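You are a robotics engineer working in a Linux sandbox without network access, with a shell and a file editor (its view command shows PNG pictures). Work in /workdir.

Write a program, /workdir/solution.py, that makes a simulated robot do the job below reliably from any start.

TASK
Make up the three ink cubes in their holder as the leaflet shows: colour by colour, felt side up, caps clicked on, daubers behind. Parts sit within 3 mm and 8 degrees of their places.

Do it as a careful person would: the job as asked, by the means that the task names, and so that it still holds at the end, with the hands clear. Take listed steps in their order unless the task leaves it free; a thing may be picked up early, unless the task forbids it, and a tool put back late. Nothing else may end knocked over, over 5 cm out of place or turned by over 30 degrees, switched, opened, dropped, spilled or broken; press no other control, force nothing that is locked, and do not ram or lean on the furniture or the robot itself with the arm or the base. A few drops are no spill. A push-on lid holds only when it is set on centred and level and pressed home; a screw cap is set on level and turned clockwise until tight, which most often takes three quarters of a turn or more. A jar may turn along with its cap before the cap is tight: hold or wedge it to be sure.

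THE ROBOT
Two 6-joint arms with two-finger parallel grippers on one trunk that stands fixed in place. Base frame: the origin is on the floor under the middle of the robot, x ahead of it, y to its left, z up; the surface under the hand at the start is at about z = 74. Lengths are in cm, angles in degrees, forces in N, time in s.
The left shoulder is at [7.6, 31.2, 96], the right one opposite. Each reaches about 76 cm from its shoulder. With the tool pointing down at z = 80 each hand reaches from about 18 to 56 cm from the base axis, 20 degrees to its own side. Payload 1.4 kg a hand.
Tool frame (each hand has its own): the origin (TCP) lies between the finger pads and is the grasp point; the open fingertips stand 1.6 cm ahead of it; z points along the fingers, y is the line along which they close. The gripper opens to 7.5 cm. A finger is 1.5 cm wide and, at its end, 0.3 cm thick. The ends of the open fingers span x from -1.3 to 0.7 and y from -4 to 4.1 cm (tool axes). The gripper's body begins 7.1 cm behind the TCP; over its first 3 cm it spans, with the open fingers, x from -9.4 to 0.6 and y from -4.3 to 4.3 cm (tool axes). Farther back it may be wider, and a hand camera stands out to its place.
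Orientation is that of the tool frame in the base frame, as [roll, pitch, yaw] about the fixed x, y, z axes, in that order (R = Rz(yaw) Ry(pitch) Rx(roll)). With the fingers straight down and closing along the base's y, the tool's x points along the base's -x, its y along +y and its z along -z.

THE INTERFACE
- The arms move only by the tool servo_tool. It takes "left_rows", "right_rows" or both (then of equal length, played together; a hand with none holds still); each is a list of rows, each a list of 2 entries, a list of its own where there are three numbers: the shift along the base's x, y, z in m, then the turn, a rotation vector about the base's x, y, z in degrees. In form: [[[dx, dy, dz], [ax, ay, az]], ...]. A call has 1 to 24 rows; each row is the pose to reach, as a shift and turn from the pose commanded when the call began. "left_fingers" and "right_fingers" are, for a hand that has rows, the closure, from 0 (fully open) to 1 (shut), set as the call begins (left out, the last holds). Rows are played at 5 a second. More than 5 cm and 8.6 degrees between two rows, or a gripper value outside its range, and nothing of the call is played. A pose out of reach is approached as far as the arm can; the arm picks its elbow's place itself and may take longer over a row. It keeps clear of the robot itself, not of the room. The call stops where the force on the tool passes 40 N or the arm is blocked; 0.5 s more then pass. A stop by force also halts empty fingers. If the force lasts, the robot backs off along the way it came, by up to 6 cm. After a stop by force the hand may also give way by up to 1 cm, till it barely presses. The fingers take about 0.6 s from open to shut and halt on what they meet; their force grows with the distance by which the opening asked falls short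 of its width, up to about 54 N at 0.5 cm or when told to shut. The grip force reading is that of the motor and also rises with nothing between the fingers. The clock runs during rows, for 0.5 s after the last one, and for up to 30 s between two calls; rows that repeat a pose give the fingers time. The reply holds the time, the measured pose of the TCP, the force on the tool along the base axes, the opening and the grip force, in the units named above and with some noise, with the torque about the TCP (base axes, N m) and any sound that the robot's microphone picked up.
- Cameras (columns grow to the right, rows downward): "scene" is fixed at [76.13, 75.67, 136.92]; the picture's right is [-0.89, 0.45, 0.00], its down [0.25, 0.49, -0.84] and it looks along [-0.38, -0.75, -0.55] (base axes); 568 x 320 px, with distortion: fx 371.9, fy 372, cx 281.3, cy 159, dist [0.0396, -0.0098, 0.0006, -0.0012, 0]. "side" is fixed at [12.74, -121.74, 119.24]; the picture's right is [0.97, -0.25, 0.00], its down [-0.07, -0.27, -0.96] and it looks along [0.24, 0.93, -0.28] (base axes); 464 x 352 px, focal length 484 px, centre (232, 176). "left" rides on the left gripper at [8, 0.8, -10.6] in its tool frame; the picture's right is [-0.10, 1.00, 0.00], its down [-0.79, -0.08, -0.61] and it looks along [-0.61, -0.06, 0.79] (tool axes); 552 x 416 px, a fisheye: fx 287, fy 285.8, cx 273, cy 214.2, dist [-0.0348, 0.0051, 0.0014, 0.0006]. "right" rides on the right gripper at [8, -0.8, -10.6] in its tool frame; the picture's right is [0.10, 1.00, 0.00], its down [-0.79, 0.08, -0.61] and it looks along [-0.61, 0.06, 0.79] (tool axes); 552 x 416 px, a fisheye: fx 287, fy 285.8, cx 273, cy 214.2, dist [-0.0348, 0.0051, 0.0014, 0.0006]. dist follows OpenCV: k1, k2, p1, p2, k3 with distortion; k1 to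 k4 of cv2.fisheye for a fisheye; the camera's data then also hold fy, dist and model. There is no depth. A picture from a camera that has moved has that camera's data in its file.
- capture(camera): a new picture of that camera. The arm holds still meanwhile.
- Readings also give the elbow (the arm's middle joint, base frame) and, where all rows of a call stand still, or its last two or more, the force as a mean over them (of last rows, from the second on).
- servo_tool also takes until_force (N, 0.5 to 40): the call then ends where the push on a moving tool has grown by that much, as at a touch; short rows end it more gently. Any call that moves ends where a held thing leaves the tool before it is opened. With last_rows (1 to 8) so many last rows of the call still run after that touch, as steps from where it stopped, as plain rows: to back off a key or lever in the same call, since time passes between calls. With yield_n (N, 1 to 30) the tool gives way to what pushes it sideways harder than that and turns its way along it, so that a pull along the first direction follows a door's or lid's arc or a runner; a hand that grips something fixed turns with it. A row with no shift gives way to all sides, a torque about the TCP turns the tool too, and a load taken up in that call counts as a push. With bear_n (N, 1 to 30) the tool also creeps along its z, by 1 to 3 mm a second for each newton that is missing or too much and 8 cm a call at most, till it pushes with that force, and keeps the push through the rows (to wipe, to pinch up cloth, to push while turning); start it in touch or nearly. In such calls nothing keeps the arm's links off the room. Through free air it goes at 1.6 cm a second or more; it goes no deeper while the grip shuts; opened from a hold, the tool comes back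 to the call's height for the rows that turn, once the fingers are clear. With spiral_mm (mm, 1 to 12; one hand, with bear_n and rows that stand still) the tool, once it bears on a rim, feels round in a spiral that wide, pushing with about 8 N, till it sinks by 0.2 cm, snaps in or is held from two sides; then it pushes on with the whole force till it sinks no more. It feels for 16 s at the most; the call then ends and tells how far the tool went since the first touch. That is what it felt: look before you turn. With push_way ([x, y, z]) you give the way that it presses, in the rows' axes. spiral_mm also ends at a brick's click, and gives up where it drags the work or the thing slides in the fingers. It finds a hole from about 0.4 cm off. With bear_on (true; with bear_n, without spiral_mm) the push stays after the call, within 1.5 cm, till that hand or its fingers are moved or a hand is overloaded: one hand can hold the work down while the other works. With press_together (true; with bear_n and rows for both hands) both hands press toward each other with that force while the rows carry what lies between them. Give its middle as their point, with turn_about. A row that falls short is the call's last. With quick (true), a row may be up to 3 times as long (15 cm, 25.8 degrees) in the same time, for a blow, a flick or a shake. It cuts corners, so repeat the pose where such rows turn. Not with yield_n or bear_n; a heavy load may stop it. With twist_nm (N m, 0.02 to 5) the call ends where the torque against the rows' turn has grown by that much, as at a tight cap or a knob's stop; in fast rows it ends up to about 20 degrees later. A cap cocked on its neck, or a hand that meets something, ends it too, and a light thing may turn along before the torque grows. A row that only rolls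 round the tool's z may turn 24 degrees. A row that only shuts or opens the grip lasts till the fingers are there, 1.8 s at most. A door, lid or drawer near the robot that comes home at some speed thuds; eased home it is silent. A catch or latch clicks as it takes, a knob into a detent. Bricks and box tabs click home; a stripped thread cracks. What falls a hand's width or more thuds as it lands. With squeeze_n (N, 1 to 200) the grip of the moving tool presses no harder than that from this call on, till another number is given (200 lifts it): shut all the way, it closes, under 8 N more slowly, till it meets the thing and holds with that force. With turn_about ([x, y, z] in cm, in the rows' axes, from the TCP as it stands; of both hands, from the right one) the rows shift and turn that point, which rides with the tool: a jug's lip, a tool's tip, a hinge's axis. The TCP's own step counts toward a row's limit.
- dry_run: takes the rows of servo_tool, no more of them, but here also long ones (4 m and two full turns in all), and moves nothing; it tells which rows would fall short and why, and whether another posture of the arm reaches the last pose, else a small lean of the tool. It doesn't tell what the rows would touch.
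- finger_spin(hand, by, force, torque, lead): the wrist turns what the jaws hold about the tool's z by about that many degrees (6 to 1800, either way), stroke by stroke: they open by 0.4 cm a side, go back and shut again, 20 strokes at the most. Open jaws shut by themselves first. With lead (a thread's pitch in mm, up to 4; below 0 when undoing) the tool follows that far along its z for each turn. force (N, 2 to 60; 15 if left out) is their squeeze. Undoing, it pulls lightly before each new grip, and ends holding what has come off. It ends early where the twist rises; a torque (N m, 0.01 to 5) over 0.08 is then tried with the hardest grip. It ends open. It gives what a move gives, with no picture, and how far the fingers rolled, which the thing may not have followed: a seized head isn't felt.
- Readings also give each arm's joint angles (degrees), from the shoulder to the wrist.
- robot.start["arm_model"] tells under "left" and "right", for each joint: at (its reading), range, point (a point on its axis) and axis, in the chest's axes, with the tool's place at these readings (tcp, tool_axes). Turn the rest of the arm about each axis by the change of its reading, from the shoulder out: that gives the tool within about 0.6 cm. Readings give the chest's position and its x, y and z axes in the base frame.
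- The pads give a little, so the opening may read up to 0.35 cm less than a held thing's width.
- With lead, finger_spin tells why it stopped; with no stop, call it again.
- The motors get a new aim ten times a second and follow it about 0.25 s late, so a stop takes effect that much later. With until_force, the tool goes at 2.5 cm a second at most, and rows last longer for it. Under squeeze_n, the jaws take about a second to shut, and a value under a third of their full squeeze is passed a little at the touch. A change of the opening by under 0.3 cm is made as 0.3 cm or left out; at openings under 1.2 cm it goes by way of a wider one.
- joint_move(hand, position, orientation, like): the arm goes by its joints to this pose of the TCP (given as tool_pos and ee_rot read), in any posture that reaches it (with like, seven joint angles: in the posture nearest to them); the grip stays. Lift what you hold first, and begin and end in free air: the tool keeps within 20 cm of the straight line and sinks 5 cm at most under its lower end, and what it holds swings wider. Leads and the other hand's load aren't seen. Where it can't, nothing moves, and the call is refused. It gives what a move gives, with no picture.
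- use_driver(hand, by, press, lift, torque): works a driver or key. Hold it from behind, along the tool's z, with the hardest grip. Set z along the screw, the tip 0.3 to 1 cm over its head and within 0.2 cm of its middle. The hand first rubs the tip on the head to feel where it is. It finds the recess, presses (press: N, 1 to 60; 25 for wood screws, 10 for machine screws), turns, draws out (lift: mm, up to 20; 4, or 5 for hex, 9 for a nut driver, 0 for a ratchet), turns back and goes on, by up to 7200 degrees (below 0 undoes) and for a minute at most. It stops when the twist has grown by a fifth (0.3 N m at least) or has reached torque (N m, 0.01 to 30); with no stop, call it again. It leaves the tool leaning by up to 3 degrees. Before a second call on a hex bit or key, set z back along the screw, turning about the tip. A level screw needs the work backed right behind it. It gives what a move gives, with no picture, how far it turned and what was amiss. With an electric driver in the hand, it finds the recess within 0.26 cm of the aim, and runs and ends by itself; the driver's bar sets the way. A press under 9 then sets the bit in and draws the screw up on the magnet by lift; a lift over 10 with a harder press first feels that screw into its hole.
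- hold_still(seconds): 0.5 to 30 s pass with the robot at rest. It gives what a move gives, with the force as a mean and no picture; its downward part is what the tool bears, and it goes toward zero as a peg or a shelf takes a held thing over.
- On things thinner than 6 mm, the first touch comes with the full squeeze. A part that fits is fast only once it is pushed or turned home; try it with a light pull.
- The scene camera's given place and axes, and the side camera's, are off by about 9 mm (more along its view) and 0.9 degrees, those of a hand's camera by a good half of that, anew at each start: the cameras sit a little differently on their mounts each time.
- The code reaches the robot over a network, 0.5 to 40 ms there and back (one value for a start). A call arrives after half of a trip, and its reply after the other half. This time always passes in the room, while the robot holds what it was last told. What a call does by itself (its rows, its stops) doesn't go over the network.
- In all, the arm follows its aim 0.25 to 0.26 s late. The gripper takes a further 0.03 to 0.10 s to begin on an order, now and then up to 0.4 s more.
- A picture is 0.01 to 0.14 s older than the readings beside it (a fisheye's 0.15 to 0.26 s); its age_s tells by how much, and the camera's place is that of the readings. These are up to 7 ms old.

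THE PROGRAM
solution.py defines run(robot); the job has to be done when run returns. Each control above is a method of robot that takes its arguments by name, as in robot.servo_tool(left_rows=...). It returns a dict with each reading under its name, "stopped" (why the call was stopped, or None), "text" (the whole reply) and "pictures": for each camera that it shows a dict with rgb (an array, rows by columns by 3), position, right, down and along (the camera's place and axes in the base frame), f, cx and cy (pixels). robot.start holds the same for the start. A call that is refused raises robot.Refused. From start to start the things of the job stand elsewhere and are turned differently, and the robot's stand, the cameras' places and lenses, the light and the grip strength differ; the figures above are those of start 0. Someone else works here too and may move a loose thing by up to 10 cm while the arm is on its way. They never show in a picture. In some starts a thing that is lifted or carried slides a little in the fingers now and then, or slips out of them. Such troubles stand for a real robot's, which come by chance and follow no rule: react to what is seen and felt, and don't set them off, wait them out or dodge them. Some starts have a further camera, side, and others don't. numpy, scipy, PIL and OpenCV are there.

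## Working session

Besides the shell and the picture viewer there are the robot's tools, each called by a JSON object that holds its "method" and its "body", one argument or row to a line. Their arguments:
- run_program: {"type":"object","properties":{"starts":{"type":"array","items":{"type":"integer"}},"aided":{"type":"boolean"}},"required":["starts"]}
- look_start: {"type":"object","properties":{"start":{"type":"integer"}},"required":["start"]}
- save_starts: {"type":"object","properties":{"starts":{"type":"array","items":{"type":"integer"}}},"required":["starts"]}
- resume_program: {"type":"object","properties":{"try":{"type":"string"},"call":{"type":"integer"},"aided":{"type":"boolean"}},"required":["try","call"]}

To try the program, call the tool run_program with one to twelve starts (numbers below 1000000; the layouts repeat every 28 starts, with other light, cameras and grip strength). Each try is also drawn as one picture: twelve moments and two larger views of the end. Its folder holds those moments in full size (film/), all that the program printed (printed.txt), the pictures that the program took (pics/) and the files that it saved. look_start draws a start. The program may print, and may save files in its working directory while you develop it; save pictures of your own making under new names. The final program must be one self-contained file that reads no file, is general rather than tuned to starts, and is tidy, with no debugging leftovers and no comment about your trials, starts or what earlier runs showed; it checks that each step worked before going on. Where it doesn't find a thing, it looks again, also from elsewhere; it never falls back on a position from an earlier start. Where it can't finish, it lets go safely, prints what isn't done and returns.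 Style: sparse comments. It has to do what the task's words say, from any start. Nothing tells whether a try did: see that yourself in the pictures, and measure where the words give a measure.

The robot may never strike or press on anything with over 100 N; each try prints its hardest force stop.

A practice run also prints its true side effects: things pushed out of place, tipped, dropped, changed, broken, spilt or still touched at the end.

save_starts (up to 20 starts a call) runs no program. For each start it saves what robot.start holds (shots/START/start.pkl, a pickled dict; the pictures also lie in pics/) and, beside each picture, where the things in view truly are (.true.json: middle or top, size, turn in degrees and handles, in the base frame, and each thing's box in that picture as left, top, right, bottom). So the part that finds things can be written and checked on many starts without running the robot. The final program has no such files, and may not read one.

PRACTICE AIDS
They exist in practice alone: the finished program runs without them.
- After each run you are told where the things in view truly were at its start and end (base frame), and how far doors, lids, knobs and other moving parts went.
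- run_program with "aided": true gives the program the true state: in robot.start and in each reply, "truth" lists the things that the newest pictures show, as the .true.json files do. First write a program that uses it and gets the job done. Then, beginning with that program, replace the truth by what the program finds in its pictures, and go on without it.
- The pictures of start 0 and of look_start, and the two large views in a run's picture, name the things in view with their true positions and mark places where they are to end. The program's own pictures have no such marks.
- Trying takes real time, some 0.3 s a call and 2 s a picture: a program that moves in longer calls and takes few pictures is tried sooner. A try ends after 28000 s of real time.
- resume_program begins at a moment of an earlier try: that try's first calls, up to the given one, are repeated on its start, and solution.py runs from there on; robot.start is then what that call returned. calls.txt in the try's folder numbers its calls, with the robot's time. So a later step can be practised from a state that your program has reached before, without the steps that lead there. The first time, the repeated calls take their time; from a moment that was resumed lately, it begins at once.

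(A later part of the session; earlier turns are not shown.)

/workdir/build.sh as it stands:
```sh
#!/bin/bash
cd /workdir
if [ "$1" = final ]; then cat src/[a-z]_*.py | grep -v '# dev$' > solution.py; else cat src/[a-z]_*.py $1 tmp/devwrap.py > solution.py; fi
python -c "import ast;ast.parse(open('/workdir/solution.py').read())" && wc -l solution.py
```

```bash
cd /workdir; cat src/e_arm.py
```

```text
# ---------------------------------------------------------------- arms

UPPER, FORE, WRIST_LINK, ELBOW_BEND = 26.4, 25.22, 7.4, 13.76
WRIST = np.array([-4.4, 0.0, -16.63])
LOWEST = np.array([-100, -88, 29, -88, 2, -118])
HIGHEST = np.array([100, 118, 175, 88, 178, 118])
JOINT_LAG = np.array([0.08, 0.35, 0.15, 0.1, 0.1, 0.15])
STIFFNESS = np.array([75, 75, 75, 11, 11, 11])
TIP_CORNER = np.array([0.4, 0.1, 1.6])
# joint offsets, sag of three joints, shift and turn of the camera on its mount, shift of the arm's foot
ERROR_SPREAD = np.r_[1, 2, 1.5, 3, 2.5, 3, [1.5] * 3, [0.5] * 6, [3] * 3]


def cross(a, b):
    return np.array([a[1] * b[2] - a[2] * b[1], a[2] * b[0] - a[0] * b[2], a[0] * b[1] - a[1] * b[0]])


def joints_for(side, T):
    """Joint angles for a tool pose; beyond reach, the elbow's angle goes on past its limit."""
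    R = T[:3, :3]
    wrist = T[:3, 3] + R @ WRIST - (6, 30 * side, 96)
    swing = np.arctan2(wrist[1], wrist[0])
    out, across = np.array([np.cos(swing), np.sin(swing), 0]), np.array([-np.sin(swing), np.cos(swing), 0])
    z = R[:, 2]
    slope = np.arctan2(z[2], z @ out)
    normal = cross(across, np.cos(slope) * out + np.sin(slope) * UP)
    u, v = wrist @ out - 2 - WRIST_LINK * np.cos(slope), wrist[2] - WRIST_LINK * np.sin(slope)
    c = (u * u + v * v - UPPER ** 2 - FORE ** 2) / (2 * UPPER * FORE)
    bend = np.arccos(max(c, -1)) if c <= 1 else -np.arccosh(c)
    upper = np.arctan2(v, u) + np.arctan2(FORE * np.sin(bend), UPPER + FORE * np.cos(bend))
    elbow = bend + np.radians(ELBOW_BEND)
    return np.degrees([-side * swing, np.pi / 2 - upper, elbow, upper - elbow - slope, np.arccos(-side * z @ across),
                       side * np.arctan2(R[:, 0] @ cross(normal, z), R[:, 0] @ normal)])


def forward(side, joints):
    """The tool's pose, and the weight's leverage on shoulder, elbow and wrist."""
    q = np.radians(joints)
    out = np.array([np.cos(q[0]), -side * np.sin(q[0]), 0])
    across = np.array([-out[1], out[0], 0])
    slopes = np.pi / 2 - q[1] + np.array([0, np.radians(ELBOW_BEND) - q[2], -q[2] - q[3]])
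    links = np.outer(np.cos(slopes), out) + np.outer(np.sin(slopes), UP)
    z = links[2] * np.sin(q[4]) - side * across * np.cos(q[4])
    normal = cross(across, links[2])
    x = normal * np.cos(q[5]) + side * cross(normal, z) * np.sin(q[5])
    T = np.eye(4)
    T[:3, :3] = np.array([x, cross(z, x), z]).T
    T[:3, 3] = (6, 30 * side, 96) + 2 * out + (UPPER, FORE, WRIST_LINK) @ links - T[:3, :3] @ WRIST
    upper, fore, hand = np.cos(slopes) * (UPPER, FORE, WRIST_LINK) + (0, 0, 4.6 * z @ out)
    return T, np.array([(2.6 * upper + 1.9 * fore + hand) / 100, (1.9 * fore + hand) / 60, hand / 20])


def joint_margin(joints):
    return min((joints - LOWEST).min(), (HIGHEST - joints).min())


def limited(joints):
    """Joints kept in their range; an arm that can't stretch so far still points at its goal."""
    short = max(LOWEST[2] + 1 - joints[2], 0)
    return np.clip(joints + short * np.array([0, -0.5, 1, -0.5, 0, 0]), LOWEST + 1, HIGHEST - 0.5)


def between(A, B, share):
    T = pose(turn=share * turn_of(B @ inv(A))) @ A
    T[:3, 3] = A[:3, 3] + share * (B[:3, 3] - A[:3, 3])
    return T


def gap(A, B):
    return np.linalg.norm(A[:3, 3] - B[:3, 3]), np.linalg.norm(turn_of(A @ inv(B)))


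def eased(length):
    """Shares of a way, row by row, that start and stop gently; length counts rows at full speed."""
    for count in range(1, 25):
        rows = np.arange(1, count + 1)
        speeds = np.minimum(np.minimum(rows, rows[::-1]), 4) / 4
        if speeds.sum() >= length:
            break
    return np.cumsum(speeds) / speeds.sum()


class Arm:
    """One arm; poses given to it and by it are true ones, corrected by its calibration."""

    def __init__(self, robot, hand):
        self.robot, self.hand, self.side = robot, hand, SIDE[hand]
        self.take(robot.start)
        self.command = self.reading
        self.mount = inv(self.reading) @ camera_pose(robot.start['pictures'][hand])
        self.errors = np.zeros(len(ERROR_SPREAD))
        self.foot = np.array([6.0, 30 * self.side, 0])
        self.parked = self.snapped = self.halted = False

    def take(self, reply):
        self.reply, self.width = reply, reply[self.hand + '_width']
        self.reading = pose(reply[self.hand + '_tool_pos'])
        self.reading[:3, :3] = Rotation.from_euler('xyz', reply[self.hand + '_ee_rot'], degrees=True).as_matrix()

    @property
    def tool(self):
        return self.true_tool(self.reading, self.errors)

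    def joint_errors(self, joints, errors):
        return errors[:6] + np.r_[0, errors[6:9] * forward(self.side, joints)[1], 0, 0]

    def true_tool(self, reading, errors):
        joints = joints_for(self.side, reading)
        return shifted(forward(self.side, joints + self.joint_errors(joints, errors))[0], errors[15:])

    def true_mount(self, errors):
        return pose(errors[9:12]) @ self.mount @ pose(turn=errors[12:15])

    def true_camera(self, reading, errors):
        return self.true_tool(reading, errors) @ self.true_mount(errors)

    def true_joints(self, T):
        return joints_for(self.side, shifted(T, -self.errors[15:]))

    def joints(self, T):
        """The joint readings at which the tool is truly at T."""
        true = self.true_joints(T)
        return true - self.joint_errors(true - self.joint_errors(true, self.errors), self.errors)

    def margin(self, T):
        true = self.true_joints(T)
        return min(joint_margin(true), joint_margin(true - self.errors[:6] - (0, 0, self.errors[7], 0, 0, 0)))

    def look(self):
        picture = self.robot.capture(camera=self.hand)['pictures'][self.hand]
        self.reading = camera_pose(picture) @ inv(self.mount)
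        view = View(picture, self.true_camera(self.reading, self.errors))
        view.reading = self.reading
        view.index = len(_LOG) - 1  # dev
        return view

    def play(self, poses, **options):
        """Send commanded poses as rows; False if the arm was stopped on the way."""
        if 'opening' in options:
            options[self.hand + '_fingers'] = float(np.clip(1 - options.pop('opening') / 7.5, 0, 1))
        for first in range(0, len(poses), 24):
            chunk = poses[first:first + 24]
            rows = [[((T[:3, 3] - self.command[:3, 3]) / 100).tolist(), turn_of(T @ inv(self.command)).tolist()] for T in chunk]
            self.take(self.robot.servo_tool(**{self.hand + '_rows': rows}, **options))
            self.command = chunk[-1]
            self.snapped |= 'snap' in self.reply['text']
            if self.reply['stopped'] or 'out of reach' in self.reply['text']:
                self.command, self.halted = self.reading, True
                return False
        return True

    def aim(self, joints):
        return forward(self.side, limited(joints))[0]

    def follow(self, joint_path, pace, **options):
        """Run through joint positions in even rows, and come to rest at the last."""
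        poses, last = [], self.command
        for T in map(self.aim, joint_path):
            shift, turn = gap(last, T)
            count = int(max(shift / pace, turn / 8.0)) + 1
            poses += [between(last, T, (i + 1) / count) for i in range(count)]
            last = T
        return self.play(poses + poses[-1:], **options)

    def line(self, start, target):
        shift, turn = gap(start, target)
        count = int(max(shift / 1.5, turn / 7.0)) + 1
        return [self.joints(between(start, target, (i + 1) / count)) for i in range(count)]

    def glide(self, joint_path, pace, **options):
        """Follow a path through free air, eased in and out, for the soft joints overshoot."""
        self.parked = False
        path = np.array([limited(joints) for joints in [joints_for(self.side, self.command)] + joint_path])
        poses = [self.aim(joints) for joints in path]
        steps = np.c_[np.array(list(map(gap, poses, poses[1:]))) / (pace, 7.5), abs(np.diff(path, axis=0)) / (4, 3, 3.5, 6, 7, 7.5)]
        marks = np.r_[0, np.cumsum(steps.max(1) + 1e-6)]
        legs = int(marks[-1] / 18) + 1
        for leg in range(legs):
            stops = (leg + np.r_[eased(marks[-1] / legs), 1, 1, 1]) * marks[-1] / legs
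            if not self.play([self.aim([np.interp(stop, marks, angles) for angles in path.T]) for stop in stops], **options):
                raise Trouble(self.reply['stopped'] or 'a pose was out of reach')
        trace('      gap %.2f %.2f' % gap(self.command, self.reading), level=1 + (gap(self.command, self.reading)[0] < 0.7))  # dev
        if gap(self.command, self.reading)[0] > 2:
            raise Trouble('something is in the way')

    def move(self, target, pace=2.0, **options):
        """Go straight to the target, aiming past it by the joints' friction."""
        path = self.line(self.tool, target)
        way = path[-1] - joints_for(self.side, self.reading)
        self.glide([q + JOINT_LAG * np.clip(way / 0.5, -1, 1) for q in path], pace, **options)

    def recover(self):
        """Lift the hand clear. A stop leaves the robot's command off the reported pose, so find it again."""
        if self.tool[2, 3] < TABLE + 9:
            self.follow([self.joints(self.raised(self.tool, self.tool[2, 3] + 4))], 1)
        for rise, share in ((1.5, 1), (-1.0, 0.5)) if self.halted else ():
            self.follow([joints_for(self.side, shifted(self.command, rise * UP))], 0.4)
            self.command = between(self.command, self.reading, share)
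        self.halted = False

    def rise(self, height, **options):
        self.move(self.raised(self.tool, self.tool[2, 3] + height), **options)

    def reach(self, target, shift, turn, **options):
        """Every move ends a little off by chance, so go on until one ends near enough."""
        self.move(target, 1.0, **options)
        for _ in range(8):
            off = gap(self.tool, target)
            if off[0] < shift and off[1] < turn:
                return
            now, aim = joints_for(self.side, self.reading), joints_for(self.side, self.command)
            self.glide([aim + 0.6 * (self.joints(target) - now)], 1.0)
        trace('      unsettled %.2f %.2f' % gap(self.tool, target))  # dev
        if gap(self.tool, target)[0] > shift + 0.3:
            raise Trouble('something is in the way')

    def descend(self):
        """Go down till something bears the hand, which then stays behind its command."""
        start = self.tool
        for depth in np.arange(1.2, 10, 0.6):
            going = self.follow([self.joints(shifted(start, -depth * UP))], 0.4)
            if not going or self.reading[2, 3] - self.command[2, 3] > 0.6:
                return
        raise Trouble('the table was not felt')

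    def draw(self, tool, shift):
        """Come down on a pose, draw the fingers along, and lift them again."""
        self.reach(shifted(tool, 1.7 * UP), 0.25, 1.0)
        self.follow([self.joints(tool)], 0.4)
        self.follow(self.line(tool, shifted(tool, shift)), 0.4)
        self.relax()
        self.rise(4)

    def relax(self):
        self.follow([self.joints(self.tool)], 1)

    def pressing(self, T, force, point):
        """The joint aim at which the soft arm, held at T, pushes on a point with a force."""
        joints, point = self.joints(T), apply(inv(T), point)
        places = np.array([apply(forward(self.side, joints + 0.01 * e)[0], point) for e in np.eye(7, 6)])
        levers = (places[:6] - places[6]) / np.radians(0.01) / 100
        return joints + np.degrees(levers @ force / STIFFNESS)

    def travel(self, target, floor, **options):
        """Rise to the floor height, swing over by the joints and come down on the target."""
        if self.margin(target) < -3:
            raise Trouble('it is out of reach')
        above, over = self.raised(self.tool, floor), self.raised(target, floor)
        if gap(self.tool, above)[0] > 0.5:
            self.move(above)
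        a, b = joints_for(self.side, above), joints_for(self.side, over)
        swing = [self.withdrawn(self.raised(forward(self.side, a + share * (b - a))[0], floor))
                 for share in np.linspace(0, 1, 13)[1:-1]]
        self.glide([self.joints(T) for T in swing + [over]], 4.0, **options)
        if gap(over, target)[0] > 0.3:
            self.move(target)

    def park(self):
        if not self.parked:
            self.travel(hand_pose((25, 44 * self.side, 96), 0, 0), TABLE + 14)
            self.parked = True

    def outward(self, place):
        """The level direction from the arm's foot to a place."""
        return unit((place - self.foot) * (1, 1, 0))

    def raised(self, T, height):
        """T lifted to a height, and drawn back as far as the reach demands."""
        rise = height - T[2, 3]
        if rise <= 0:
            return T
        choices = [shifted(T, rise * (UP - k * self.outward(T[:3, 3]))) for k in np.arange(0, 0.8, 0.1)]
        return max(choices, key=lambda P: min(self.margin(P), 4))

    def withdrawn(self, T):
        """T drawn back from where the leaflet may stand."""
        way = self.outward(T[:3, 3])
        return shifted(T, -way * max(past_leaflet(apply(T, hand_points(7.5)), LEAFLET_FOOT), 0) / max(way[0], 0.5))

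    def grip(self, opening, rows=4, **options):
        self.play([self.reading] * rows, opening=opening, **options)


def camera_pose(picture):
    T = pose(picture['position'])
    T[:3, :3] = Rotation.from_matrix(np.array([picture['right'], picture['down'], picture['along']]).T).as_matrix()
    return T


def tip_points(width):
    return np.array([(TIP_CORNER + (0, width / 2, 0)) * (1, side, 1) for side in (-1, 1)])


def calibrate(arms, holder, sights, tips):
    """Fit the arms' errors and the holder's pose to (arm, view, holder fit) triples and to fingertip rays."""
    # whatever its turn, the TCP is known to lie near its reading
    usual = [(arm, hand_pose((x, y * arm.side, TABLE + 8), 0, x - 35)) for arm in arms for x in (35, 55) for y in (10, 42)]
    weights = [np.linalg.cholesky(inv(4 * inv(fit.information + np.eye(6)) + np.diag([0.08] * 3 + [0.12] * 3) ** 2)).T
               for _, _, fit in sights]

    def misses(x):
        errors = dict(zip(arms, x[3:].reshape(len(arms), -1)))
        H = upright(x[0], x[1], HOLDER_TOP, x[2])
        rows = [W @ twist(inv(arm.true_camera(view.reading, errors[arm]) @ fit.T) @ H)
                for (arm, view, fit), W in zip(sights, weights)]
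        rows += [(unit(apply(inv(arm.true_mount(errors[arm])), tip_points(7.5))) - tips[arm]).ravel() / 0.002
                 for arm in arms if arm in tips]
        rows += [(arm.true_tool(T, errors[arm]) - T)[:3, 3] / 0.5 for arm, T in usual]
        return np.concatenate(rows + [errors[arm] / ERROR_SPREAD for arm in arms])

    x = np.r_[holder[:2, 3], yaw_of(holder), np.concatenate([arm.errors for arm in arms])]
    x = least_squares(misses, x, loss='soft_l1', f_scale=2.5, max_nfev=15, ftol=1e-4).x
    for arm, errors in zip(arms, x[3:].reshape(len(arms), -1)):
        arm.errors = errors
    return upright(x[0], x[1], HOLDER_TOP, x[2])
```

```bash
cd /workdir; cat src/g_scene.py
```

```text
# ---------------------------------------------------------------- knowing where things are

TABLE_LOOKS = ((34, 36, 0, 0), (55, 42, 10, 12), (66, 26, -10, 25), (62, 8, -25, 22), (50, 4, -20, 12), (36, 8, -25, 0))
FOUND = {'base': 22, 'felt': 5, 'cap': 22, 'dauber': 5}
PROUD = 0.35
HOLDER_LOOKS = ((-45, 15), (-8, 0), (33, 0), (33, 25), (68, 15))


class Scene:
    """The holder, the loose parts and the seated ones, as far as the hand cameras have shown them."""

    def __init__(self, arms):
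        self.arms = arms
        self.holder = self.plate = None
        self.loose = {}
        self.seated = set()

    def use(self, arm):
        for other in self.arms:
            if other is not arm:
                other.park()

    def seat(self, name, holder=None):
        holder = self.holder if holder is None else holder
        return holder @ pose((DAUBER_ROW * (name.kind == 'dauber'), COLUMN[name.colour], SEAT_LEVEL[name.kind]))

    def poses(self, holder=None):
        return {**self.loose, **{name: self.seat(name, holder) for name in self.seated}}

    def parts(self, but=None, holder=None):
        """Poses and boxes of the parts."""
        return [(T, SHAPES[name.kind].box) for name, T in self.poses(holder).items() if name != but]

    def obstacles(self, but):
        return self.parts(but, self.plate) + [(self.plate, PLATE)]

    def look_from(self, arm, tool):
        self.use(arm)
        try:
            arm.travel(tool, TABLE + 12, opening=7.5)
        except Trouble:
            arm.recover()
        return arm.look()

    def table_looks(self, arm):
        return [look_pose((x, y * arm.side, TABLE), yaw * arm.side, pitch, 33) for x, y, yaw, pitch in TABLE_LOOKS]

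    def close_look(self, arm, spot, turn, least_pitch, distances):
        """A pose from which the arm sees a spot well, turned from the straight way to it; None if there is none."""
        heading = bearing(arm.outward(spot))
        poses = (look_pose(spot, heading + share * turn * arm.side, pitch, distance)
                 for distance in distances for share in (1, 0.6) for pitch in range(least_pitch, 36, 5))
        return next((T for T in poses if arm.margin(T) > 6 and T[2, 3] > TABLE + 9.5 and clearance(T, 7.5, ()) > 0
                     and past_leaflet(apply(T, hand_points(7.5)), LEAFLET_FOOT) < 0), None)

    def survey(self):
        """Find the holder, calibrate both arms on it, and find the parts."""
        views, sights, tips = [], [], {}

        def visit(arm, tool):
            view = self.look_from(arm, tool)
            views.append((arm, view))
            for guess in (self.holder, None):
                fit = fit_holder(view, find_holder(view) if guess is None else guess, 1.0)
                trace('   visit', arm.hand, guess is None, fit.found, fit.sought, level=2)  # dev
                if fit.found > 60 and fit.share > 0.75:
                    sights.append((arm, view, fit))
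                    self.holder = calibrate(self.arms, view.camera @ fit.T, sights, tips)
                if fit.share > 0.75 or guess is None or fit.sought < 60:
                    return

        for arm in self.arms:
            for tool in self.table_looks(arm):
                visit(arm, tool)
            own = [view for a, view in views if a is arm]
            guesses = own[0].project(apply(inv(arm.mount), tip_points(7.5)))
            found = [[p for p in (find_tip(view, guess) for view in own) if p is not None] for guess in guesses]
            if min(map(len, found)) > 2:
                tips[arm] = own[0].rays([np.median(p, 0) for p in found])
        if self.holder is None:
            raise Trouble('the holder was not found')
        for arm in self.arms[::-1]:
            for turn, pitch in HOLDER_LOOKS:
                tool = self.close_look(arm, self.holder[:3, 3] + (2, 0, 0), turn, pitch, (23, 30, 38, 46))
                if tool is not None:
                    visit(arm, tool)
        self.holder = self.plate = calibrate(self.arms, self.holder, sights, tips)
        for arm, view in views:
            view.camera = arm.true_camera(view.reading, arm.errors)
        self.loose = self.agreed([view for _, view in views])
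        trace('survey', twist(self.holder), len(self.loose), 'sights', [a.hand[0] for a, _, _ in sights].count('l'), len(sights), 'tips', len(tips))  # dev

    def sightings(self, view):
        for name, T, score in sight_parts(view):
            if name not in self.seated and distance_to(PLATE, apply(inv(self.holder), T[:3, 3] + UP)) > 0.3:
                yield name, T, (score - 0.68) * min(30 / np.linalg.norm(T[:3, 3] - view.camera[:3, 3]), 1.5) ** 2

    def agreed(self, views):
        """For each part, the sighting that the pictures back best; the leaflet's drawings show up by their parallax."""
        seen = [(*sighting, view.camera) for view in views for sighting in self.sightings(view)]
        ranked = []
        for name, T, weight, camera in seen:
            backing = np.array([(w, gap(C, camera)[0]) for n, P, w, C in seen if n == name and gap(P, T)[0] < 1.5])
            if T[0, 3] < LEAFLET_FOOT or backing[:, 1].max() > 10:
                ranked.append((weight + backing[:, 0].sum(), name, T))
        parts = {}
        for _, name, T in sorted(ranked, key=lambda row: -row[0]):
            if name not in parts and all(gap(T, P)[0] > 2 for P in parts.values()):
                parts[name] = T
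        return parts

    def taken(self, T, but):
        return any(gap(T, P)[0] < 2 for name, P in self.loose.items() if name != but)

    def note(self, view):
        """Take over what a picture shows clearly."""
        for name, T, weight in sorted(self.sightings(view), key=lambda sighting: sighting[2]):
            same = name in self.loose and gap(T, self.loose[name])[0] < 3
            if weight > 0.15 and not self.taken(T, name) and (same or T[0, 3] < LEAFLET_FOOT):
                if name not in self.loose or gap(T, self.loose[name])[0] > 1.5: trace('   noted', *name, T[:3, 3], 'was', self.loose[name][:3, 3] if name in self.loose else None, '%.2f' % weight)  # dev
                self.loose[name] = T

    def local_holder(self, view, guess, spread, hiding=()):
        """The holder as this picture shows it, which cancels the arm's error nearby; None if it doesn't."""
        fit = fit_holder(view, guess, spread, self.parts(holder=guess) + list(hiding))
        trace('   holder', fit.found, fit.sought, twist(inv(guess) @ view.camera @ fit.T), level=1 + (fit.share > 0.85 and fit.found > 60))  # dev
        return view.camera @ fit.T if fit.found > 35 and fit.share > 0.7 else None

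    def sight(self, arm, name):
        """A close look at a loose part; gives its pose, which stays as it was if other things hide it."""
        view, known = arm.look(), self.loose[name]
        self.note(view)
        if self.near_holder(known[:3, 3], 10):
            plate = self.local_holder(view, self.holder, 0.8)
            self.plate = self.holder if plate is None else plate
        fits = [fit_part(view, name, guess, (0.7, 0.7, 0.6, 0.6, 0.6, 8), self.obstacles(name), spans + (8, 5, 3, 1.5, 1.5, 1.5))
                for guess, spans in ((self.loose[name], ()), (known, (16, 11)))]
        fit = max(fits, key=lambda fit: 3 * fit.found - 2 * fit.sought)
        trace('   sight', fit.found, fit.sought, twist(inv(known) @ fit.T), 'z %.2f' % fit.T[2, 3], level=1 + (fit.share > 0.85))  # dev
        if fit.sought >= 20 and fit.share < 0.7:
            del self.loose[name]
            raise Trouble('it is not where it was')
        self.loose[name] = upright(*fit.T[:3, 3], yaw_of(fit.T)) if fit.sought >= 20 else known
        return self.loose[name]

    def stray(self, view, name):
        """Which pixels in a part's colour or its plain colour neither the ground nor the other parts account for."""
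        own, plain = (view.label == label for label in labels_of(name))
        pixels = np.argwhere(own | plain)
        own, eye = own[own | plain], view.camera[:3, 3]
        ends = view.on_level(pixels[:, ::-1], TABLE)

        def behind(T, box, grow):
            return blocked(apply(inv(T), ends), apply(inv(T), eye), box, grow)

        framed = abs(off_pockets(apply(inv(self.holder), view.on_level(pixels[:, ::-1], HOLDER_TOP)))[name.colour] - FRAME / 2) < FRAME
        if name.kind == 'dauber':
            known = np.where(own, framed, behind(self.holder, PLATE, 0.4))
        else:
            known = np.where(own, framed, ~behind(self.holder, PLATE, -0.4) & ~white_patches(view)[tuple(pixels.T)])
        for other, T in self.poses().items():
            if other != name:
                known |= behind(T, SHAPES[other.kind].box, 0.2 if other in self.seated else 0.7) & np.where(own, other.colour == name.colour, other.kind != 'base')
        mask = np.zeros(view.label.shape, np.uint8)
        mask[tuple(pixels[~known].T)] = 1
        return mask & (cv2.boxFilter(mask, -1, (3, 3), normalize=False) > 4)

    def clues(self, view, name):
        table = (pose((50, 0, TABLE)), block(90, -10, -0.4))
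        return Clues(view, name, self.stray(view, name), self.parts(name) + [(self.holder, PLATE), table])

    def near_holder(self, spot, distance):
        return distance_to(PLATE, apply(inv(self.holder), np.r_[spot[:2], HOLDER_TOP])) <= distance

    def aligned(self, view, guess=None):
        """The view with its camera moved so that the holder, if it shows, is in its known place."""
        plate = self.local_holder(view, self.holder if guess is None else guess, 0.8 if guess is None else 0.4)
        if plate is not None:
            view.camera = self.holder @ inv(plate) @ view.camera
        return view

    def nearest_arm(self, spot):
        return min(self.arms, key=lambda arm: np.linalg.norm(spot - arm.foot))

    def locate(self, name, spot):
        """Look at a spot from three sides; True if the part is there, whichever way up."""
        arm, spot = self.nearest_arm(spot), np.r_[spot[:2], TABLE + 1.5 + 2 * self.near_holder(spot, 0)]
        tools = [self.close_look(arm, spot, turn, 0, (20, 25, 32, 40)) for turn in (-55, 0, 55)]
        views = [self.look_from(arm, tool) for tool in tools if tool is not None]
        views = list(map(self.aligned, views)) if self.near_holder(spot, 10) else views
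        if len(views) < 2:
            return False
        _DUMP.append((name, spot, [(v.index, v.camera) for v in views], self.holder, dict(self.loose), set(self.seated)))  # dev
        self.plate, seat = self.holder, self.seat(name)
        height = self.seated_height(name, views) if np.linalg.norm((spot - seat[:3, 3])[:2]) < 4 else np.inf
        if height < PROUD:
            self.seated.add(name)
            return True
        score, T = fit_fallen([self.clues(view, name) for view in views], name.kind, spot, self.holder, seat)
        trace('   locate', spot, len(views), 'score %.0f' % score, SHAPES[name.kind].centre(T), 'axis', T[:3, 2], 'yaw %.0f' % yaw_of(T))  # dev
        afloat = SHAPES[name.kind].lowest(T) > TABLE + 1.2 and not self.near_holder(T[:3, 3], 2)
        if score > FOUND[name.kind] and not afloat:
            self.loose[name] = upright(*T[:2, 3], TABLE, yaw_of(T)) if stands(T) else T
        elif height < np.inf:
            self.loose[name] = shifted(seat, height * UP)
        return name in self.loose

    def suspects(self, name, near):
        """Yields spots where a part may be: first near where it was last, then all over the table, then by the leaflet."""
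        first, far = self.nearest_arm(near), []
        looks = [(first, self.close_look(first, np.r_[near[:2], TABLE], 0, 0, (30, 38, 46)))]
        looks += [(arm, tool) for arm in sorted(self.arms, key=lambda arm: arm is not first) for tool in self.table_looks(arm)]
        for arm, tool in (look for look in looks if look[1] is not None):
            view = self.aligned(self.look_from(arm, tool))
            _, spots, areas = blobs_of(view, self.stray(view, name) & ((view.label < WOOD) | (name.kind == 'felt')))
            spots = [spot for spot, area in zip(spots[1:], areas[1:]) if area > 0.3 and 12 < spot[0] < 82 and abs(spot[1]) < 62]
            spots.sort(key=lambda spot: np.linalg.norm(spot - near))
            trace('   strays', np.array(spots)[:4, :2].ravel() if spots else None)  # dev
            far += [spot for spot in spots if spot[0] >= LEAFLET_FOOT]
            yield from [spot for spot in spots if spot[0] < LEAFLET_FOOT or np.linalg.norm(spot - near) < 4][:3]
            if self.near_holder(near, 0):
                yield near
        yield from sorted(far, key=lambda spot: np.linalg.norm(spot - near))[:6]

    def search(self, name, near):
        tried = []
        for spot in self.suspects(name, near):
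            if all(np.linalg.norm((spot - old)[:2]) > 3 for old in tried):
                tried.append(spot)
                if self.locate(name, spot):
                    return
        raise Trouble('it was not found')

    def seated_height(self, name, views):
        """How far a part stands above its seat in aligned views; infinite if they don't show it there."""
        seat = self.seat(name)
        if name.kind == 'felt':
            # its edges are much like those of the empty base, but the hollow is gone and none of its white shows
            masks = [(view.label == WHITE) & ~ndimage.maximum_filter(view.label == WOOD, 7) for view in views]
            spots = [view.on_level(np.argwhere(mask)[:, ::-1], HOLDER_TOP + 1.5) for view, mask in zip(views, masks)]
            white = max((abs(apply(inv(seat), points)[:, :2]).max(1) < 2).sum() for points in spots)
            filled = np.mean([self.clues(view, name).support(seat[None]) for view in views])
            trace('   seated', *name, 'white', white, 'filled %.0f' % filled)  # dev
            return np.inf if filled < -5 else 0.5 * (white > 20)
        # of a base, only the rim of its hollow stands out against the painted frame
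        edges, least = (all_lines, 0.85) if name.kind == 'base' else (visible_edges, 0.48)
        guess = shifted(seat, 0.1 * (name.kind == 'cap') * UP)
        fits = [fit_part(view, name, guess, (0.08, 0.08, 0.15, 1, 1, 1), [(self.holder, PLATE)], (1.5,) * 4, edges) for view in views]
        found, sought, height = np.mean([(fit.found, fit.sought, fit.T[2, 3] - seat[2, 3]) for fit in fits], 0)
        trace('   seated', *name, '%.0f %.0f %.2f z %.2f' % (found, sought, found / max(sought, 1), height))  # dev
        return height if found > least * max(sought, 28) else np.inf

    def inspect(self):
        """Look the holder over, and forget each cap and dauber that isn't seen in its seat."""
        for colour in COLOURS:
            spot = apply(self.holder, (DAUBER_ROW / 2, COLUMN[colour], 1))
            arm = self.nearest_arm(spot)
            tool = self.close_look(arm, spot, 0, 0, (18, 22, 26, 32, 40))
            views = [] if tool is None else [self.aligned(self.look_from(arm, tool))]
            self.seated -= {name for name in (Name(colour, 'cap'), Name(colour, 'dauber'))
                            if not views or self.seated_height(name, views) > PROUD}

    def free_spots(self, name):
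        """Spots on the table, with the room round them."""
        spots = np.array([(x, y, TABLE) for x in range(28, 62, 2) for y in range(-44, 45, 2)])
        room = np.min([distance_to(box, apply(inv(T), spots + UP)) for T, box in self.obstacles(name)], 0)
        return spots[room > 4], room[room > 4]
```

```bash
cd /workdir; cat src/h_job.py; cat tmp/devwrap.py
```

```text
# ---------------------------------------------------------------- the job

ORDER = [Name(colour, kind) for kind in KINDS for colour in COLOURS]
SQUEEZE = 30
MOST_STEPS, MOST_SETBACKS = 60, 6
PRESSES = range(8, 40, 3)
# half width, tilt about each axis, distance kept from the walls, and pull against them (N)
DIP = {'base': (2.0, 5, 0.3, 1.6), 'felt': (1.4, 6, 0.28, 1.2), 'cap': (1.75, 4, -0.17, -1.2), 'dauber': (0.7, 7, 0.25, 1.2)}
SUNK = {'base': 0.45, 'felt': 0.45, 'cap': 0.33, 'dauber': 0.4}

Route = namedtuple('Route', 'cost arm take put')


class Job:
    def __init__(self, robot):
        self.robot = robot
        self.arms = [Arm(robot, hand) for hand in SIDE]
        self.scene = Scene(self.arms)
        self.held, self.sure = None, False
        self.last_place = None
        self.clicked = set()
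        self.tried = []

    def use(self, arm):
        self.scene.use(arm)
        self.arm = arm
        return arm

    def done(self, name):
        return name in self.scene.seated and (name.kind != 'cap' or name in self.clicked)

    # ------------------------------------------------------------ planning

    def seat_grips(self, name):
        """The (arm, pitch, grip) that can seat a part without leaning the hand more than needed."""
        goal = self.scene.seat(name)
        around = [(T, box) for T, box in self.scene.parts(name) if gap(T, goal)[0] > 2]
        grips = [(arm, pitch, best_grip(arm, name.kind, goal, pitch, around, (0.8,), lambda T: abs(heading_of(T)) / 90))
                 for pitch in range(0, 46, 5) for arm in self.arms]
        grips = [choice for choice in grips if choice[2]]
        if not grips:
            raise Trouble('its seat is out of reach')
        return [choice for choice in grips if choice[1] <= max(30, grips[0][1] + 5)]

    def retries(self, tool):
        """The cost of a grip for being like those that were tried before."""
        return 1.5 * sum(shift < 2 and turn < 8 for shift, turn in (gap(tool, T) for T in self.tried))

    def route(self, name, start, puts):
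        """The cheapest way to take a part for one of the (arm, pitch, grip) that put it somewhere, or None."""
        obstacles, routes = self.scene.obstacles(name), []
        for arm, pitch, put in puts:
            take = best_grip(arm, name.kind, start, pitch, obstacles, (1.8, 1.2, 0.7), self.retries)
            if take:
                routes.append(Route(take.cost + (put.cost if put else 0) + abs(pitch) / 15, arm, take, put))
        return min(routes, key=lambda route: route.cost, default=None)

    def fetch_route(self, name, start, pitches):
        """Any way to take a part, or None."""
        return self.route(name, start, [(arm, pitch, None) for arm in self.arms for pitch in pitches])

    def staging_grip(self, name, face, pitch):
        """The tool pose that sets a part down where it is easy to take for its seat, or for another quarter turn."""
        arm, scene, puts, obstacles = self.arm, self.scene, self.seat_grips(name), self.scene.obstacles(name)
        seater = min(puts, key=lambda choice: choice[2].cost + choice[1] / 15)[0]
        spots, room = scene.free_spots(name)
        strain = sum(abs(np.linalg.norm((spots - a.foot)[:, :2], axis=1) - 42).clip(5) for a in (arm, seater))
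        for spot in spots[np.argsort(strain - 3 * room.clip(0, 8))]:
            goal = upright(*spot, bearing(arm.outward(spot)))
            for yaws in ((90,), (270,)) if face else (None,):
                grips = [best_grip(arm, name.kind, goal, lean, obstacles, (1.5,), yaws=yaws) for lean in (pitch, *LEANS * bool(face))]
                if all(put and put.cost < 4 for put in grips) and (face or self.route(name, goal, puts)):
                    return grips[0].tool
        raise Trouble('there is no room to set it down')

    def rescue_route(self, name, T):
        """The way to take a fallen part that gets it nearest to upright, or None."""
        shape, obstacles = SHAPES[name.kind], self.scene.obstacles(name)
        middle, routes = apply(T, (shape.height / 2 - 0.2 * (name.kind == 'base')) * UP), []
        axes = [unit(cross(UP, T[:3, 2]))] if name.kind == 'dauber' else T[:3, :2].T
        yaws = [bearing(axis) + side for axis in axes if abs(axis[2]) < 0.55 for side in (-90, 90)]

        def liking(tool):
            face, _, tilt = landing(pitch_of(inv(T) @ tool))
            return abs(face) / 15 + tilt / 5 + abs(pitch_of(tool)) / 15 + self.retries(tool)

        for rise in (0, 0.25) if name.kind == 'dauber' else (0, 0.3, 0.6, 0.9):
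            frame = pose((*middle[:2], max(middle[2] - 0.5, TABLE + 0.5) + rise - GRIP_LEVEL[name.kind]))
            for arm in self.arms:
                for pitch in np.linspace(*LEANS, 15):
                    take = best_grip(arm, name.kind, frame, pitch, obstacles, (2.8, 2, 1.2), liking, yaws)
                    if take:
                        routes.append(Route(take.cost + 3 * rise, arm, take, None))
        return min(routes, key=lambda route: route.cost, default=None)

    # ------------------------------------------------------------ taking and setting down

    def pick(self, name, route):
        arm, take, scene, shape = self.use(route.arm), route.take, self.scene, SHAPES[name.kind]
        heading, pitch = heading_of(take.tool), pitch_of(take.tool)
        trace('  pick', arm.hand, take.tool[:3, 3], 'heading %.0f pitch %.0f open %.1f cost %.1f' % (heading, pitch, take.opening, route.cost))  # dev
        self.tried.append(take.tool)
        arm.travel(arm.raised(take.tool, take.tool[2, 3] + 5), CARRY_LEVEL + 2, opening=7.5)
        for rise in (shape.height - GRIP_LEVEL[name.kind] + 0.8, 0):
            part = facing_way(name.kind, scene.sight(arm, name), heading)
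            target = part @ grip_pose(name.kind, 0, pitch)
            shift, turn = gap(target, take.tool)
            if shift > 2.5 or turn > 20 or arm.margin(target) < 2 or clearance(target, take.opening, scene.obstacles(name)) < 0.02:
                self.tried.pop()
                raise Trouble('the grip has to be planned anew')
            arm.reach(arm.raised(target, target[2, 3] + rise), 0.3 if rise else 0.15, 0.8, opening=take.opening)
        self.close(name, take.opening)
        del scene.loose[name]
        self.held = inv(arm.tool) @ upright(*part[:3, 3], heading_of(arm.tool))
        self.held[1, 3] = 0
        arm.rise(4)
        self.feel(name, arm.look(), (0.2, 0.15, 0.12, 0.5, 0.7, 0.8), (8, 5, 3, 1.5, 1.5, 1.5))

    def close(self, name, opening):
        self.sure = False
        self.arm.grip(0, 6, squeeze_n=SQUEEZE)
        if not self.holds(name):
            self.arm.grip(opening)
            raise Trouble('the grip missed')

    def holds(self, name):
        return abs(self.arm.width + 0.08 - SHAPES[name.kind].width) < 0.3

    def feel(self, name, view, sigma, spans):
        """Measure how the part sits between the fingers, where it may have slid."""
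        if not self.holds(name):
            raise Trouble('it slipped out')
        expected = self.arm.tool @ self.held
        kept = fit_part(view, name, expected, sigma, spans=spans)
        slid = fit_part(view, name, expected, (0.5, 0.1, 0.5, 1, 6, 1), spans=(14, 10, 8, 5, 3, 1.5, 1.5, 1.5))
        fit = slid if slid.share > kept.share + 0.1 else kept
        trace('   held', kept.found, kept.sought, twist(inv(expected) @ kept.T), '| slid', slid.found, slid.sought, twist(inv(expected) @ slid.T), 'SLID' * (fit is slid), 'w', self.arm.width, level=1 + (kept.share > 0.85))  # dev
        if fit.found < 12 or fit.share < 0.65:
            raise Trouble('it sits oddly in the fingers')
        self.held, self.sure = inv(self.arm.tool) @ fit.T, True

    def rescue(self, name, route):
        """Take a part that has fallen over or lies on the holder."""
        arm, take = self.use(route.arm), route.take
        self.tried.append(take.tool)
        part = self.scene.loose.pop(name)
        trace('  rescue', arm.hand, take.tool[:3, 3], 'heading %.0f pitch %.0f open %.1f' % (heading_of(take.tool), pitch_of(take.tool), take.opening), np.array(landing(pitch_of(inv(part) @ take.tool))))  # dev
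        arm.travel(arm.raised(take.tool, take.tool[2, 3] + 3.5), CARRY_LEVEL + 3, opening=take.opening)
        arm.reach(take.tool, 0.25, 1.5)
        self.close(name, take.opening)
        self.held = inv(arm.tool) @ part
        arm.rise(4)

    def above(self, name, tool, level):
        """The tool pose shifted so that the held part's lowest point is at a level."""
        return shifted(tool, (level - SHAPES[name.kind].lowest(tool @ self.held)) * UP)

    def carry(self, name, tool):
        self.arm.travel(tool, self.above(name, tool, CARRY_LEVEL)[2, 3])

    def lower(self, name):
        """Put the held part on what is under it and let go."""
        self.arm.descend()
        part = self.arm.tool @ self.held
        trace('   lowered', part[:3, 3], 'tilt %.1f' % tilt_of(part))  # dev
        self.release(name, 1.5)
        if self.sure and stands(part):
            self.scene.loose[name] = upright(*part[:2, 3], TABLE, yaw_of(part))

    def release(self, name, room):
        arm = self.arm
        arm.relax()
        arm.grip(SHAPES[name.kind].width + room)
        self.lose(name)
        arm.rise(4)

    def lose(self, name):
        self.last_place, self.held = SHAPES[name.kind].centre(self.arm.tool @ self.held), None

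    def set_down(self, name):
        for _ in range(3):
            tool = self.staging_grip(name, *landing(pitch_of(inv(self.held)))[:2])
            trace('  set down', self.arm.hand, tool[:3, 3], 'heading %.0f pitch %.0f' % (heading_of(tool), pitch_of(tool)))  # dev
            self.carry(name, self.above(name, tool, TABLE + 5.5))
            self.scene.note(self.arm.look())
            self.scene.loose.pop(name, None)
            spot = SHAPES[name.kind].centre(tool @ self.held)
            if all(distance_to(box, apply(inv(T), spot)) > 3 for T, box in self.scene.obstacles(name)):
                self.arm.move(self.above(name, tool, TABLE + 2))
                return self.lower(name)
        raise Trouble('there is no room to set it down')

    def drag(self, name):
        """Draw a part that no grip fits to a better place, in short strokes of the shut fingers."""
        scene = self.scene
        spot = scene.loose[name][:3, 3]
        arm = self.use(scene.nearest_arm(spot))
        trace('  drag', arm.hand, spot)  # dev
        above = scene.close_look(arm, spot, 0, 0, (21, 26, 32, 40, 50))
        if above is None:
            raise Trouble('it is out of reach')
        scene.look_from(arm, above)
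        for _ in range(8):
            start = scene.sight(arm, name)
            route = self.fetch_route(name, start, range(-10, 36, 5))
            if route and route.cost < 6:
                return
            way, tool = self.stroke(name)
            if np.linalg.norm((tool - arm.tool)[:2, 3]) > 6 or gap(tool, arm.tool)[1] > 30 or arm.width > 1:
                arm.travel(arm.raised(tool, tool[2, 3] + 5), CARRY_LEVEL + 2, opening=0)
            else:
                arm.move(arm.raised(tool, arm.tool[2, 3]))
                arm.draw(tool, 3 * way)
                scene.loose[name] = shifted(start, 2.1 * way)

    def nudge(self, name):
        """Give a fallen part that no grip fits one stroke; it may roll, so it has to be found again."""
        arm = self.use(self.scene.nearest_arm(self.last_place))
        way, tool = self.stroke(name)
        del self.scene.loose[name]
        arm.travel(arm.raised(tool, tool[2, 3] + 5), CARRY_LEVEL + 2, opening=0)
        arm.draw(tool, 4.5 * way)
        self.last_place = self.last_place + 3 * way

    def stroke(self, name):
        """A way toward where a part can be taken, and the tool's pose with the fingertips hooked on it."""
        arm, shape, start, obstacles = self.arm, SHAPES[name.kind], self.scene.loose[name], self.scene.obstacles(name)
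        middle, low, standing, ways = shape.centre(start), shape.lowest(start), stands(start), []
        outward, roll = arm.outward(middle), -90 * np.sign(middle[1])
        level, slacks = (shape.height - 0.8, (0.7, 0.3, -0.2)) if standing else (0.8, (1.2, 0.8))
        walls = self.scene.parts(name) if low > TABLE + 1 else obstacles

        def room(shift):
            return min((distance_to(box, apply(inv(T), np.r_[middle[:2], low + 1] + shift)) for T, box in walls), default=np.inf)

        for turn in range(-180, 180, 30):
            way = -upright(0, 0, 0, turn)[:3, :3] @ outward
            behind = 1 / (2 * abs(way @ start[:3, :3]) / (shape.width, shape.width, shape.height)).max()
            edge = np.r_[middle[:2], low + level] - way * (-1.2 if standing and name.kind == 'base' else behind)
            tools = (touch_pose(edge - slack * way, bearing(outward), pitch, roll * (pitch > 25))
                     for slack in slacks for pitch in range(6, 67, 4))
            tool = next((T for T in tools if arm.margin(T) > 4 and clearance(T, 0, obstacles) > 0.3), None)
            for length in () if tool is None else (2.5, 5, 7.5, 10):
                cramped = room(length * way) < min(0.7 * shape.width, room(0) - 0.4)
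                if cramped or clearance(shifted(tool, length * way), 0, obstacles) < 0.3:
                    break
                end = shifted(start, length * way)
                route = self.fetch_route(name, end, (0, 10, 20, 30)) if standing else self.rescue_route(name, end)
                ways.append((route.cost + length / 2 if route else 60 + length * way @ outward, way, tool))
        if not ways:
            raise Trouble('it is out of reach or hemmed in')
        trace('   by', *min(ways, key=lambda way: way[0])[:2])  # dev
        return min(ways, key=lambda way: way[0])[1:]

    # ------------------------------------------------------------ seating

    def seat(self, name, put):
        arm, scene, shape = self.arm, self.scene, SHAPES[name.kind]
        holder, depth = scene.holder, ENTRY_LEVEL[name.kind] - SEAT_LEVEL[name.kind]

        def seat():
            return facing_way(name.kind, scene.seat(name, holder), heading_of(put.tool))

        def bearings(view, spread):
            found = scene.local_holder(view, holder, spread, [(arm.tool @ self.held, shape.box)])
            if found is None:
                raise Trouble('the holder is not seen well')
            return found

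        trace('  seat', arm.hand, 'heading %.0f margin %.0f' % (heading_of(put.tool), arm.margin(put.tool)), 'tip', '%.2f' % apply(inv(self.held), (0.5, 0, 1.6))[2])  # dev
        if apply(inv(self.held), (0.5, 0, 1.6))[2] < depth - 0.3:
            raise Trouble('it is held too low')
        self.carry(name, shifted(seat(), (depth + 2.2) * UP) @ inv(self.held))
        arm.snapped = False
        for _ in range(3):
            view = arm.look()
            self.feel(name, view, (0.05, 0.05, 0.05, 0.3, 0.3, 0.3), (1.5,) * 3)
            holder = bearings(view, 0.6)
            self.insert(name, seat(), depth)
            holder = bearings(arm.look(), 0.3)
            offset = inv(seat()) @ arm.tool @ self.held
            trace('   sunk', twist(offset))  # dev
            if not self.holds(name):
                raise Trouble('it slipped out')
            if offset[2, 3] < SUNK[name.kind] and tilt_of(offset) < 3.5 or arm.snapped:
                break
            arm.relax()
            arm.move(shifted(seat(), (depth + 2.2) * UP) @ inv(self.held))
        else:
            raise Trouble('it does not go in')
        self.release(name, 0.8)
        scene.seated.add(name)
        if arm.snapped:
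            self.clicked.add(name)
        if scene.seated_height(name, [scene.aligned(arm.look(), holder)]) > PROUD:
            trace('   DOUBT')  # dev
            scene.seated.remove(name)

    def insert(self, name, seat, depth):
        """Dip one corner into the opening, draw it against two walls, and stand the part up as it sinks."""
        arm, (half, tilt, inset, pull) = self.arm, DIP[name.kind]
        square = inv(seat) @ self.scene.holder
        way = square[:3, :3] @ np.r_[np.sign(apply(inv(self.scene.holder), arm.foot)[:2]), 0]

        def tool_at(inset, level, tilt):
            part = pose(way * (half - inset) + level * UP, tilt * cross(UP, way)) @ pose(-way * half)
            return seat @ part @ inv(self.held)

        def push(*steps):
            path = [arm.pressing(tool_at(*place), seat[:3, :3] @ (way * side - UP * down), apply(seat, place[1] * UP))
                    for *place, side, down in steps]
            if not arm.follow(path, 0.5):
                raise Trouble(arm.reply['stopped'] or 'its seat is out of reach')
            trace('      push', twist(inv(seat) @ arm.tool @ self.held), 'corner', apply(inv(seat) @ arm.tool @ self.held, way * half) - way * half - (0, 0, depth), level=2)  # dev

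        arm.reach(tool_at(inset, depth + 0.3, tilt), 0.12, 0.6)
        push((inset, depth - 0.2, tilt, 0, 1.2))
        push((0, depth - 0.3, tilt, pull, 1.5))
        push((0, max(depth - 0.55, 0), tilt / 2, pull, 2.5), (0, 0, 0, pull / 2, 3), (0, 0, 0, 0, 4))

    def press(self, name):
        """Push a cap home with the shut fingers."""
        scene, height = self.scene, SHAPES['cap'].height
        spot = apply(scene.seat(name), height * UP)
        choices = [(pitch - 6 * (arm is self.arm), arm, bearing(arm.outward(spot)), pitch)
                   for arm in self.arms for pitch in range(8, 45, 3)]
        _, arm, heading, pitch = min((c for c in choices if c[1].margin(touch_pose(spot, *c[2:])) > 12), key=lambda c: c[0])
        self.use(arm)
        trace('  press', arm.hand, 'pitch', pitch)  # dev
        arm.travel(touch_pose(spot + 3 * UP, heading, pitch), CARRY_LEVEL + 1, opening=0)
        holder = scene.local_holder(arm.look(), scene.holder, 0.6)
        if holder is None:
            raise Trouble('the holder is not seen well')
        spot = apply(scene.seat(name, holder), (height + 0.2) * UP)
        tool = touch_pose(spot, heading, pitch)
        arm.reach(shifted(tool, 0.4 * UP), 0.2, 0.8)
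        arm.snapped = False
        arm.follow([arm.pressing(tool, -2 * UP, spot)], 0.4)
        for force in PRESSES:
            going = arm.follow([arm.pressing(tool, -force * UP, spot)], 1.0)
            trace('      force', force, arm.reply[arm.hand + '_contact_force'], twist(inv(tool) @ arm.tool), level=1 + (going and not arm.snapped))  # dev
            if arm.snapped or not going:
                break
        arm.follow([arm.joints(shifted(tool, 0.5 * UP))], 2)
        arm.rise(3)
        arm.move(shifted(tool, 3 * UP))
        if scene.seated_height(name, [scene.aligned(arm.look(), holder)]) > 0.08 and not arm.snapped:
            scene.seated.remove(name)
            raise Trouble('it did not click')
        self.clicked.add(name)

    # ------------------------------------------------------------ the whole

    def advance(self, name):
        """Take the next step that brings a part toward its seat."""
        scene = self.scene
        if self.held is not None:
            self.set_down(name)
        elif name in scene.seated:
            self.press(name)
        elif name not in scene.loose:
            scene.search(name, self.last_place)
        else:
            self.last_place = SHAPES[name.kind].centre(scene.loose[name])
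            self.clicked.discard(name)
            if not stands(scene.loose[name]):
                route = self.rescue_route(name, scene.loose[name])
                return self.rescue(name, route) if route else self.nudge(name)
            route = self.route(name, scene.loose[name], self.seat_grips(name))
            fetch = route or self.fetch_route(name, scene.loose[name], range(-10, 46, 5))
            if not fetch:
                return self.drag(name)
            self.pick(name, fetch)
            if route:
                self.seat(name, route.put)

    def attempt(self, title, step, *args):
        """Do a step; if it goes wrong, say so, get the hands clear and give False."""
        try:
            step(*args)
            return True
        except (Trouble, self.robot.Refused) as trouble:
            print(f'{title}: {trouble}')
            trace('  TROUBLE', trouble)  # dev
            for arm in self.arms:
                arm.recover()
            return False

    def install(self, name):
        title, setbacks = ' '.join(name), 0
        mark = len(_TRACE); trace(*name)  # dev
        self.last_place, self.scene.plate, self.tried = self.scene.seat(name)[:3, 3], self.scene.holder, []
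        for _ in range(MOST_STEPS):
            setbacks = 0 if self.attempt(title, self.advance, name) else setbacks + 1
            if self.held is not None and not self.holds(name):
                self.lose(name)
            if self.done(name):
                return True
            if setbacks == MOST_SETBACKS:
                break
            if sum('TROUBLE' in line for line in _TRACE[mark:]) > 9: break  # dev
        if self.held is not None:
            self.attempt(title, self.set_down, name)
        if self.held is not None:
            self.attempt(title, self.lower, name)
        return False

    def install_all(self):
        return all(self.install(name) for name in ORDER if not self.done(name))

    def work(self):
        self.attempt('survey', self.scene.survey)
        if self.scene.plate is not None and self.install_all():
            self.attempt('inspection', self.scene.inspect)
            self.install_all()
        for arm in self.arms:
            self.attempt('parking', arm.park)
        left = [' '.join(name) for name in ORDER if not self.done(name)]
        if left:
            print('Not done:', ', '.join(left))


def run(robot):
    Job(robot).work()


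import pickle, time, traceback, io
np.set_printoptions(precision=2, suppress=True, linewidth=200, floatmode='fixed')
_run = run
_TRACE = []; _LOG = []; _DUMP = []
def trace(*a, level=1):
    b = io.StringIO(); print(*a, file=b, end=''); _TRACE.append('%s%4d %s' % ('.' if level > 1 else ' ', len(_LOG) - 1, b.getvalue()))
class _Rec:
    def __init__(s, robot):
        s.robot = robot; s.start = robot.start; s.Refused = robot.Refused; _LOG.append(('start', {}, robot.start))
    def __getattr__(s, n):
        def f(**k):
            r = getattr(s.robot, n)(**k)
            _LOG.append((n, k, r))
            if n != 'capture':
                ex = [l for l in r['text'].split('\n') if l and not l.startswith(('t:', 'left_', 'right_', 'chest', 'left joints', 'right joints', 'stops so far', 'stopped in'))]
                if ex or r['stopped']: trace('  !!', r['stopped'], ex)
            return r
        return f
def run(robot):
    del _TRACE[:], _LOG[:], _DUMP[:]
    rec = _Rec(robot); t0 = time.process_time()
    try: _run(rec)
    except Exception: print(traceback.format_exc()); trace(traceback.format_exc())
    print('calls', len(_LOG), 'pics', sum(l[0] == 'capture' for l in _LOG), 'cpu %.0f' % (time.process_time() - t0))
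    if 'fake' not in robot.start:
        pickle.dump(_LOG, open('log.pkl', 'wb')); pickle.dump([(tuple(d[0]), *d[1:4], {tuple(k): v for k, v in d[4].items()}, {tuple(k) for k in d[5]}) for d in _DUMP], open('dump.pkl', 'wb')); open('trace.txt', 'w').write('\n'.join(_TRACE) + '\n')
```

```bash
cd /workdir; ./build.sh; df -h /workdir | tail -1; du -sh runs | tail -1; ls runs | tail -12
```

```text
1833 solution.py
/dev/vda        252G   15G   67G  19% /
13G	runs
032_start2
032_start8
033_start40
033_start41
033_start42
033_start43
033_start44
033_start45
033_start46
033_start47
033_start48
033_start49
```

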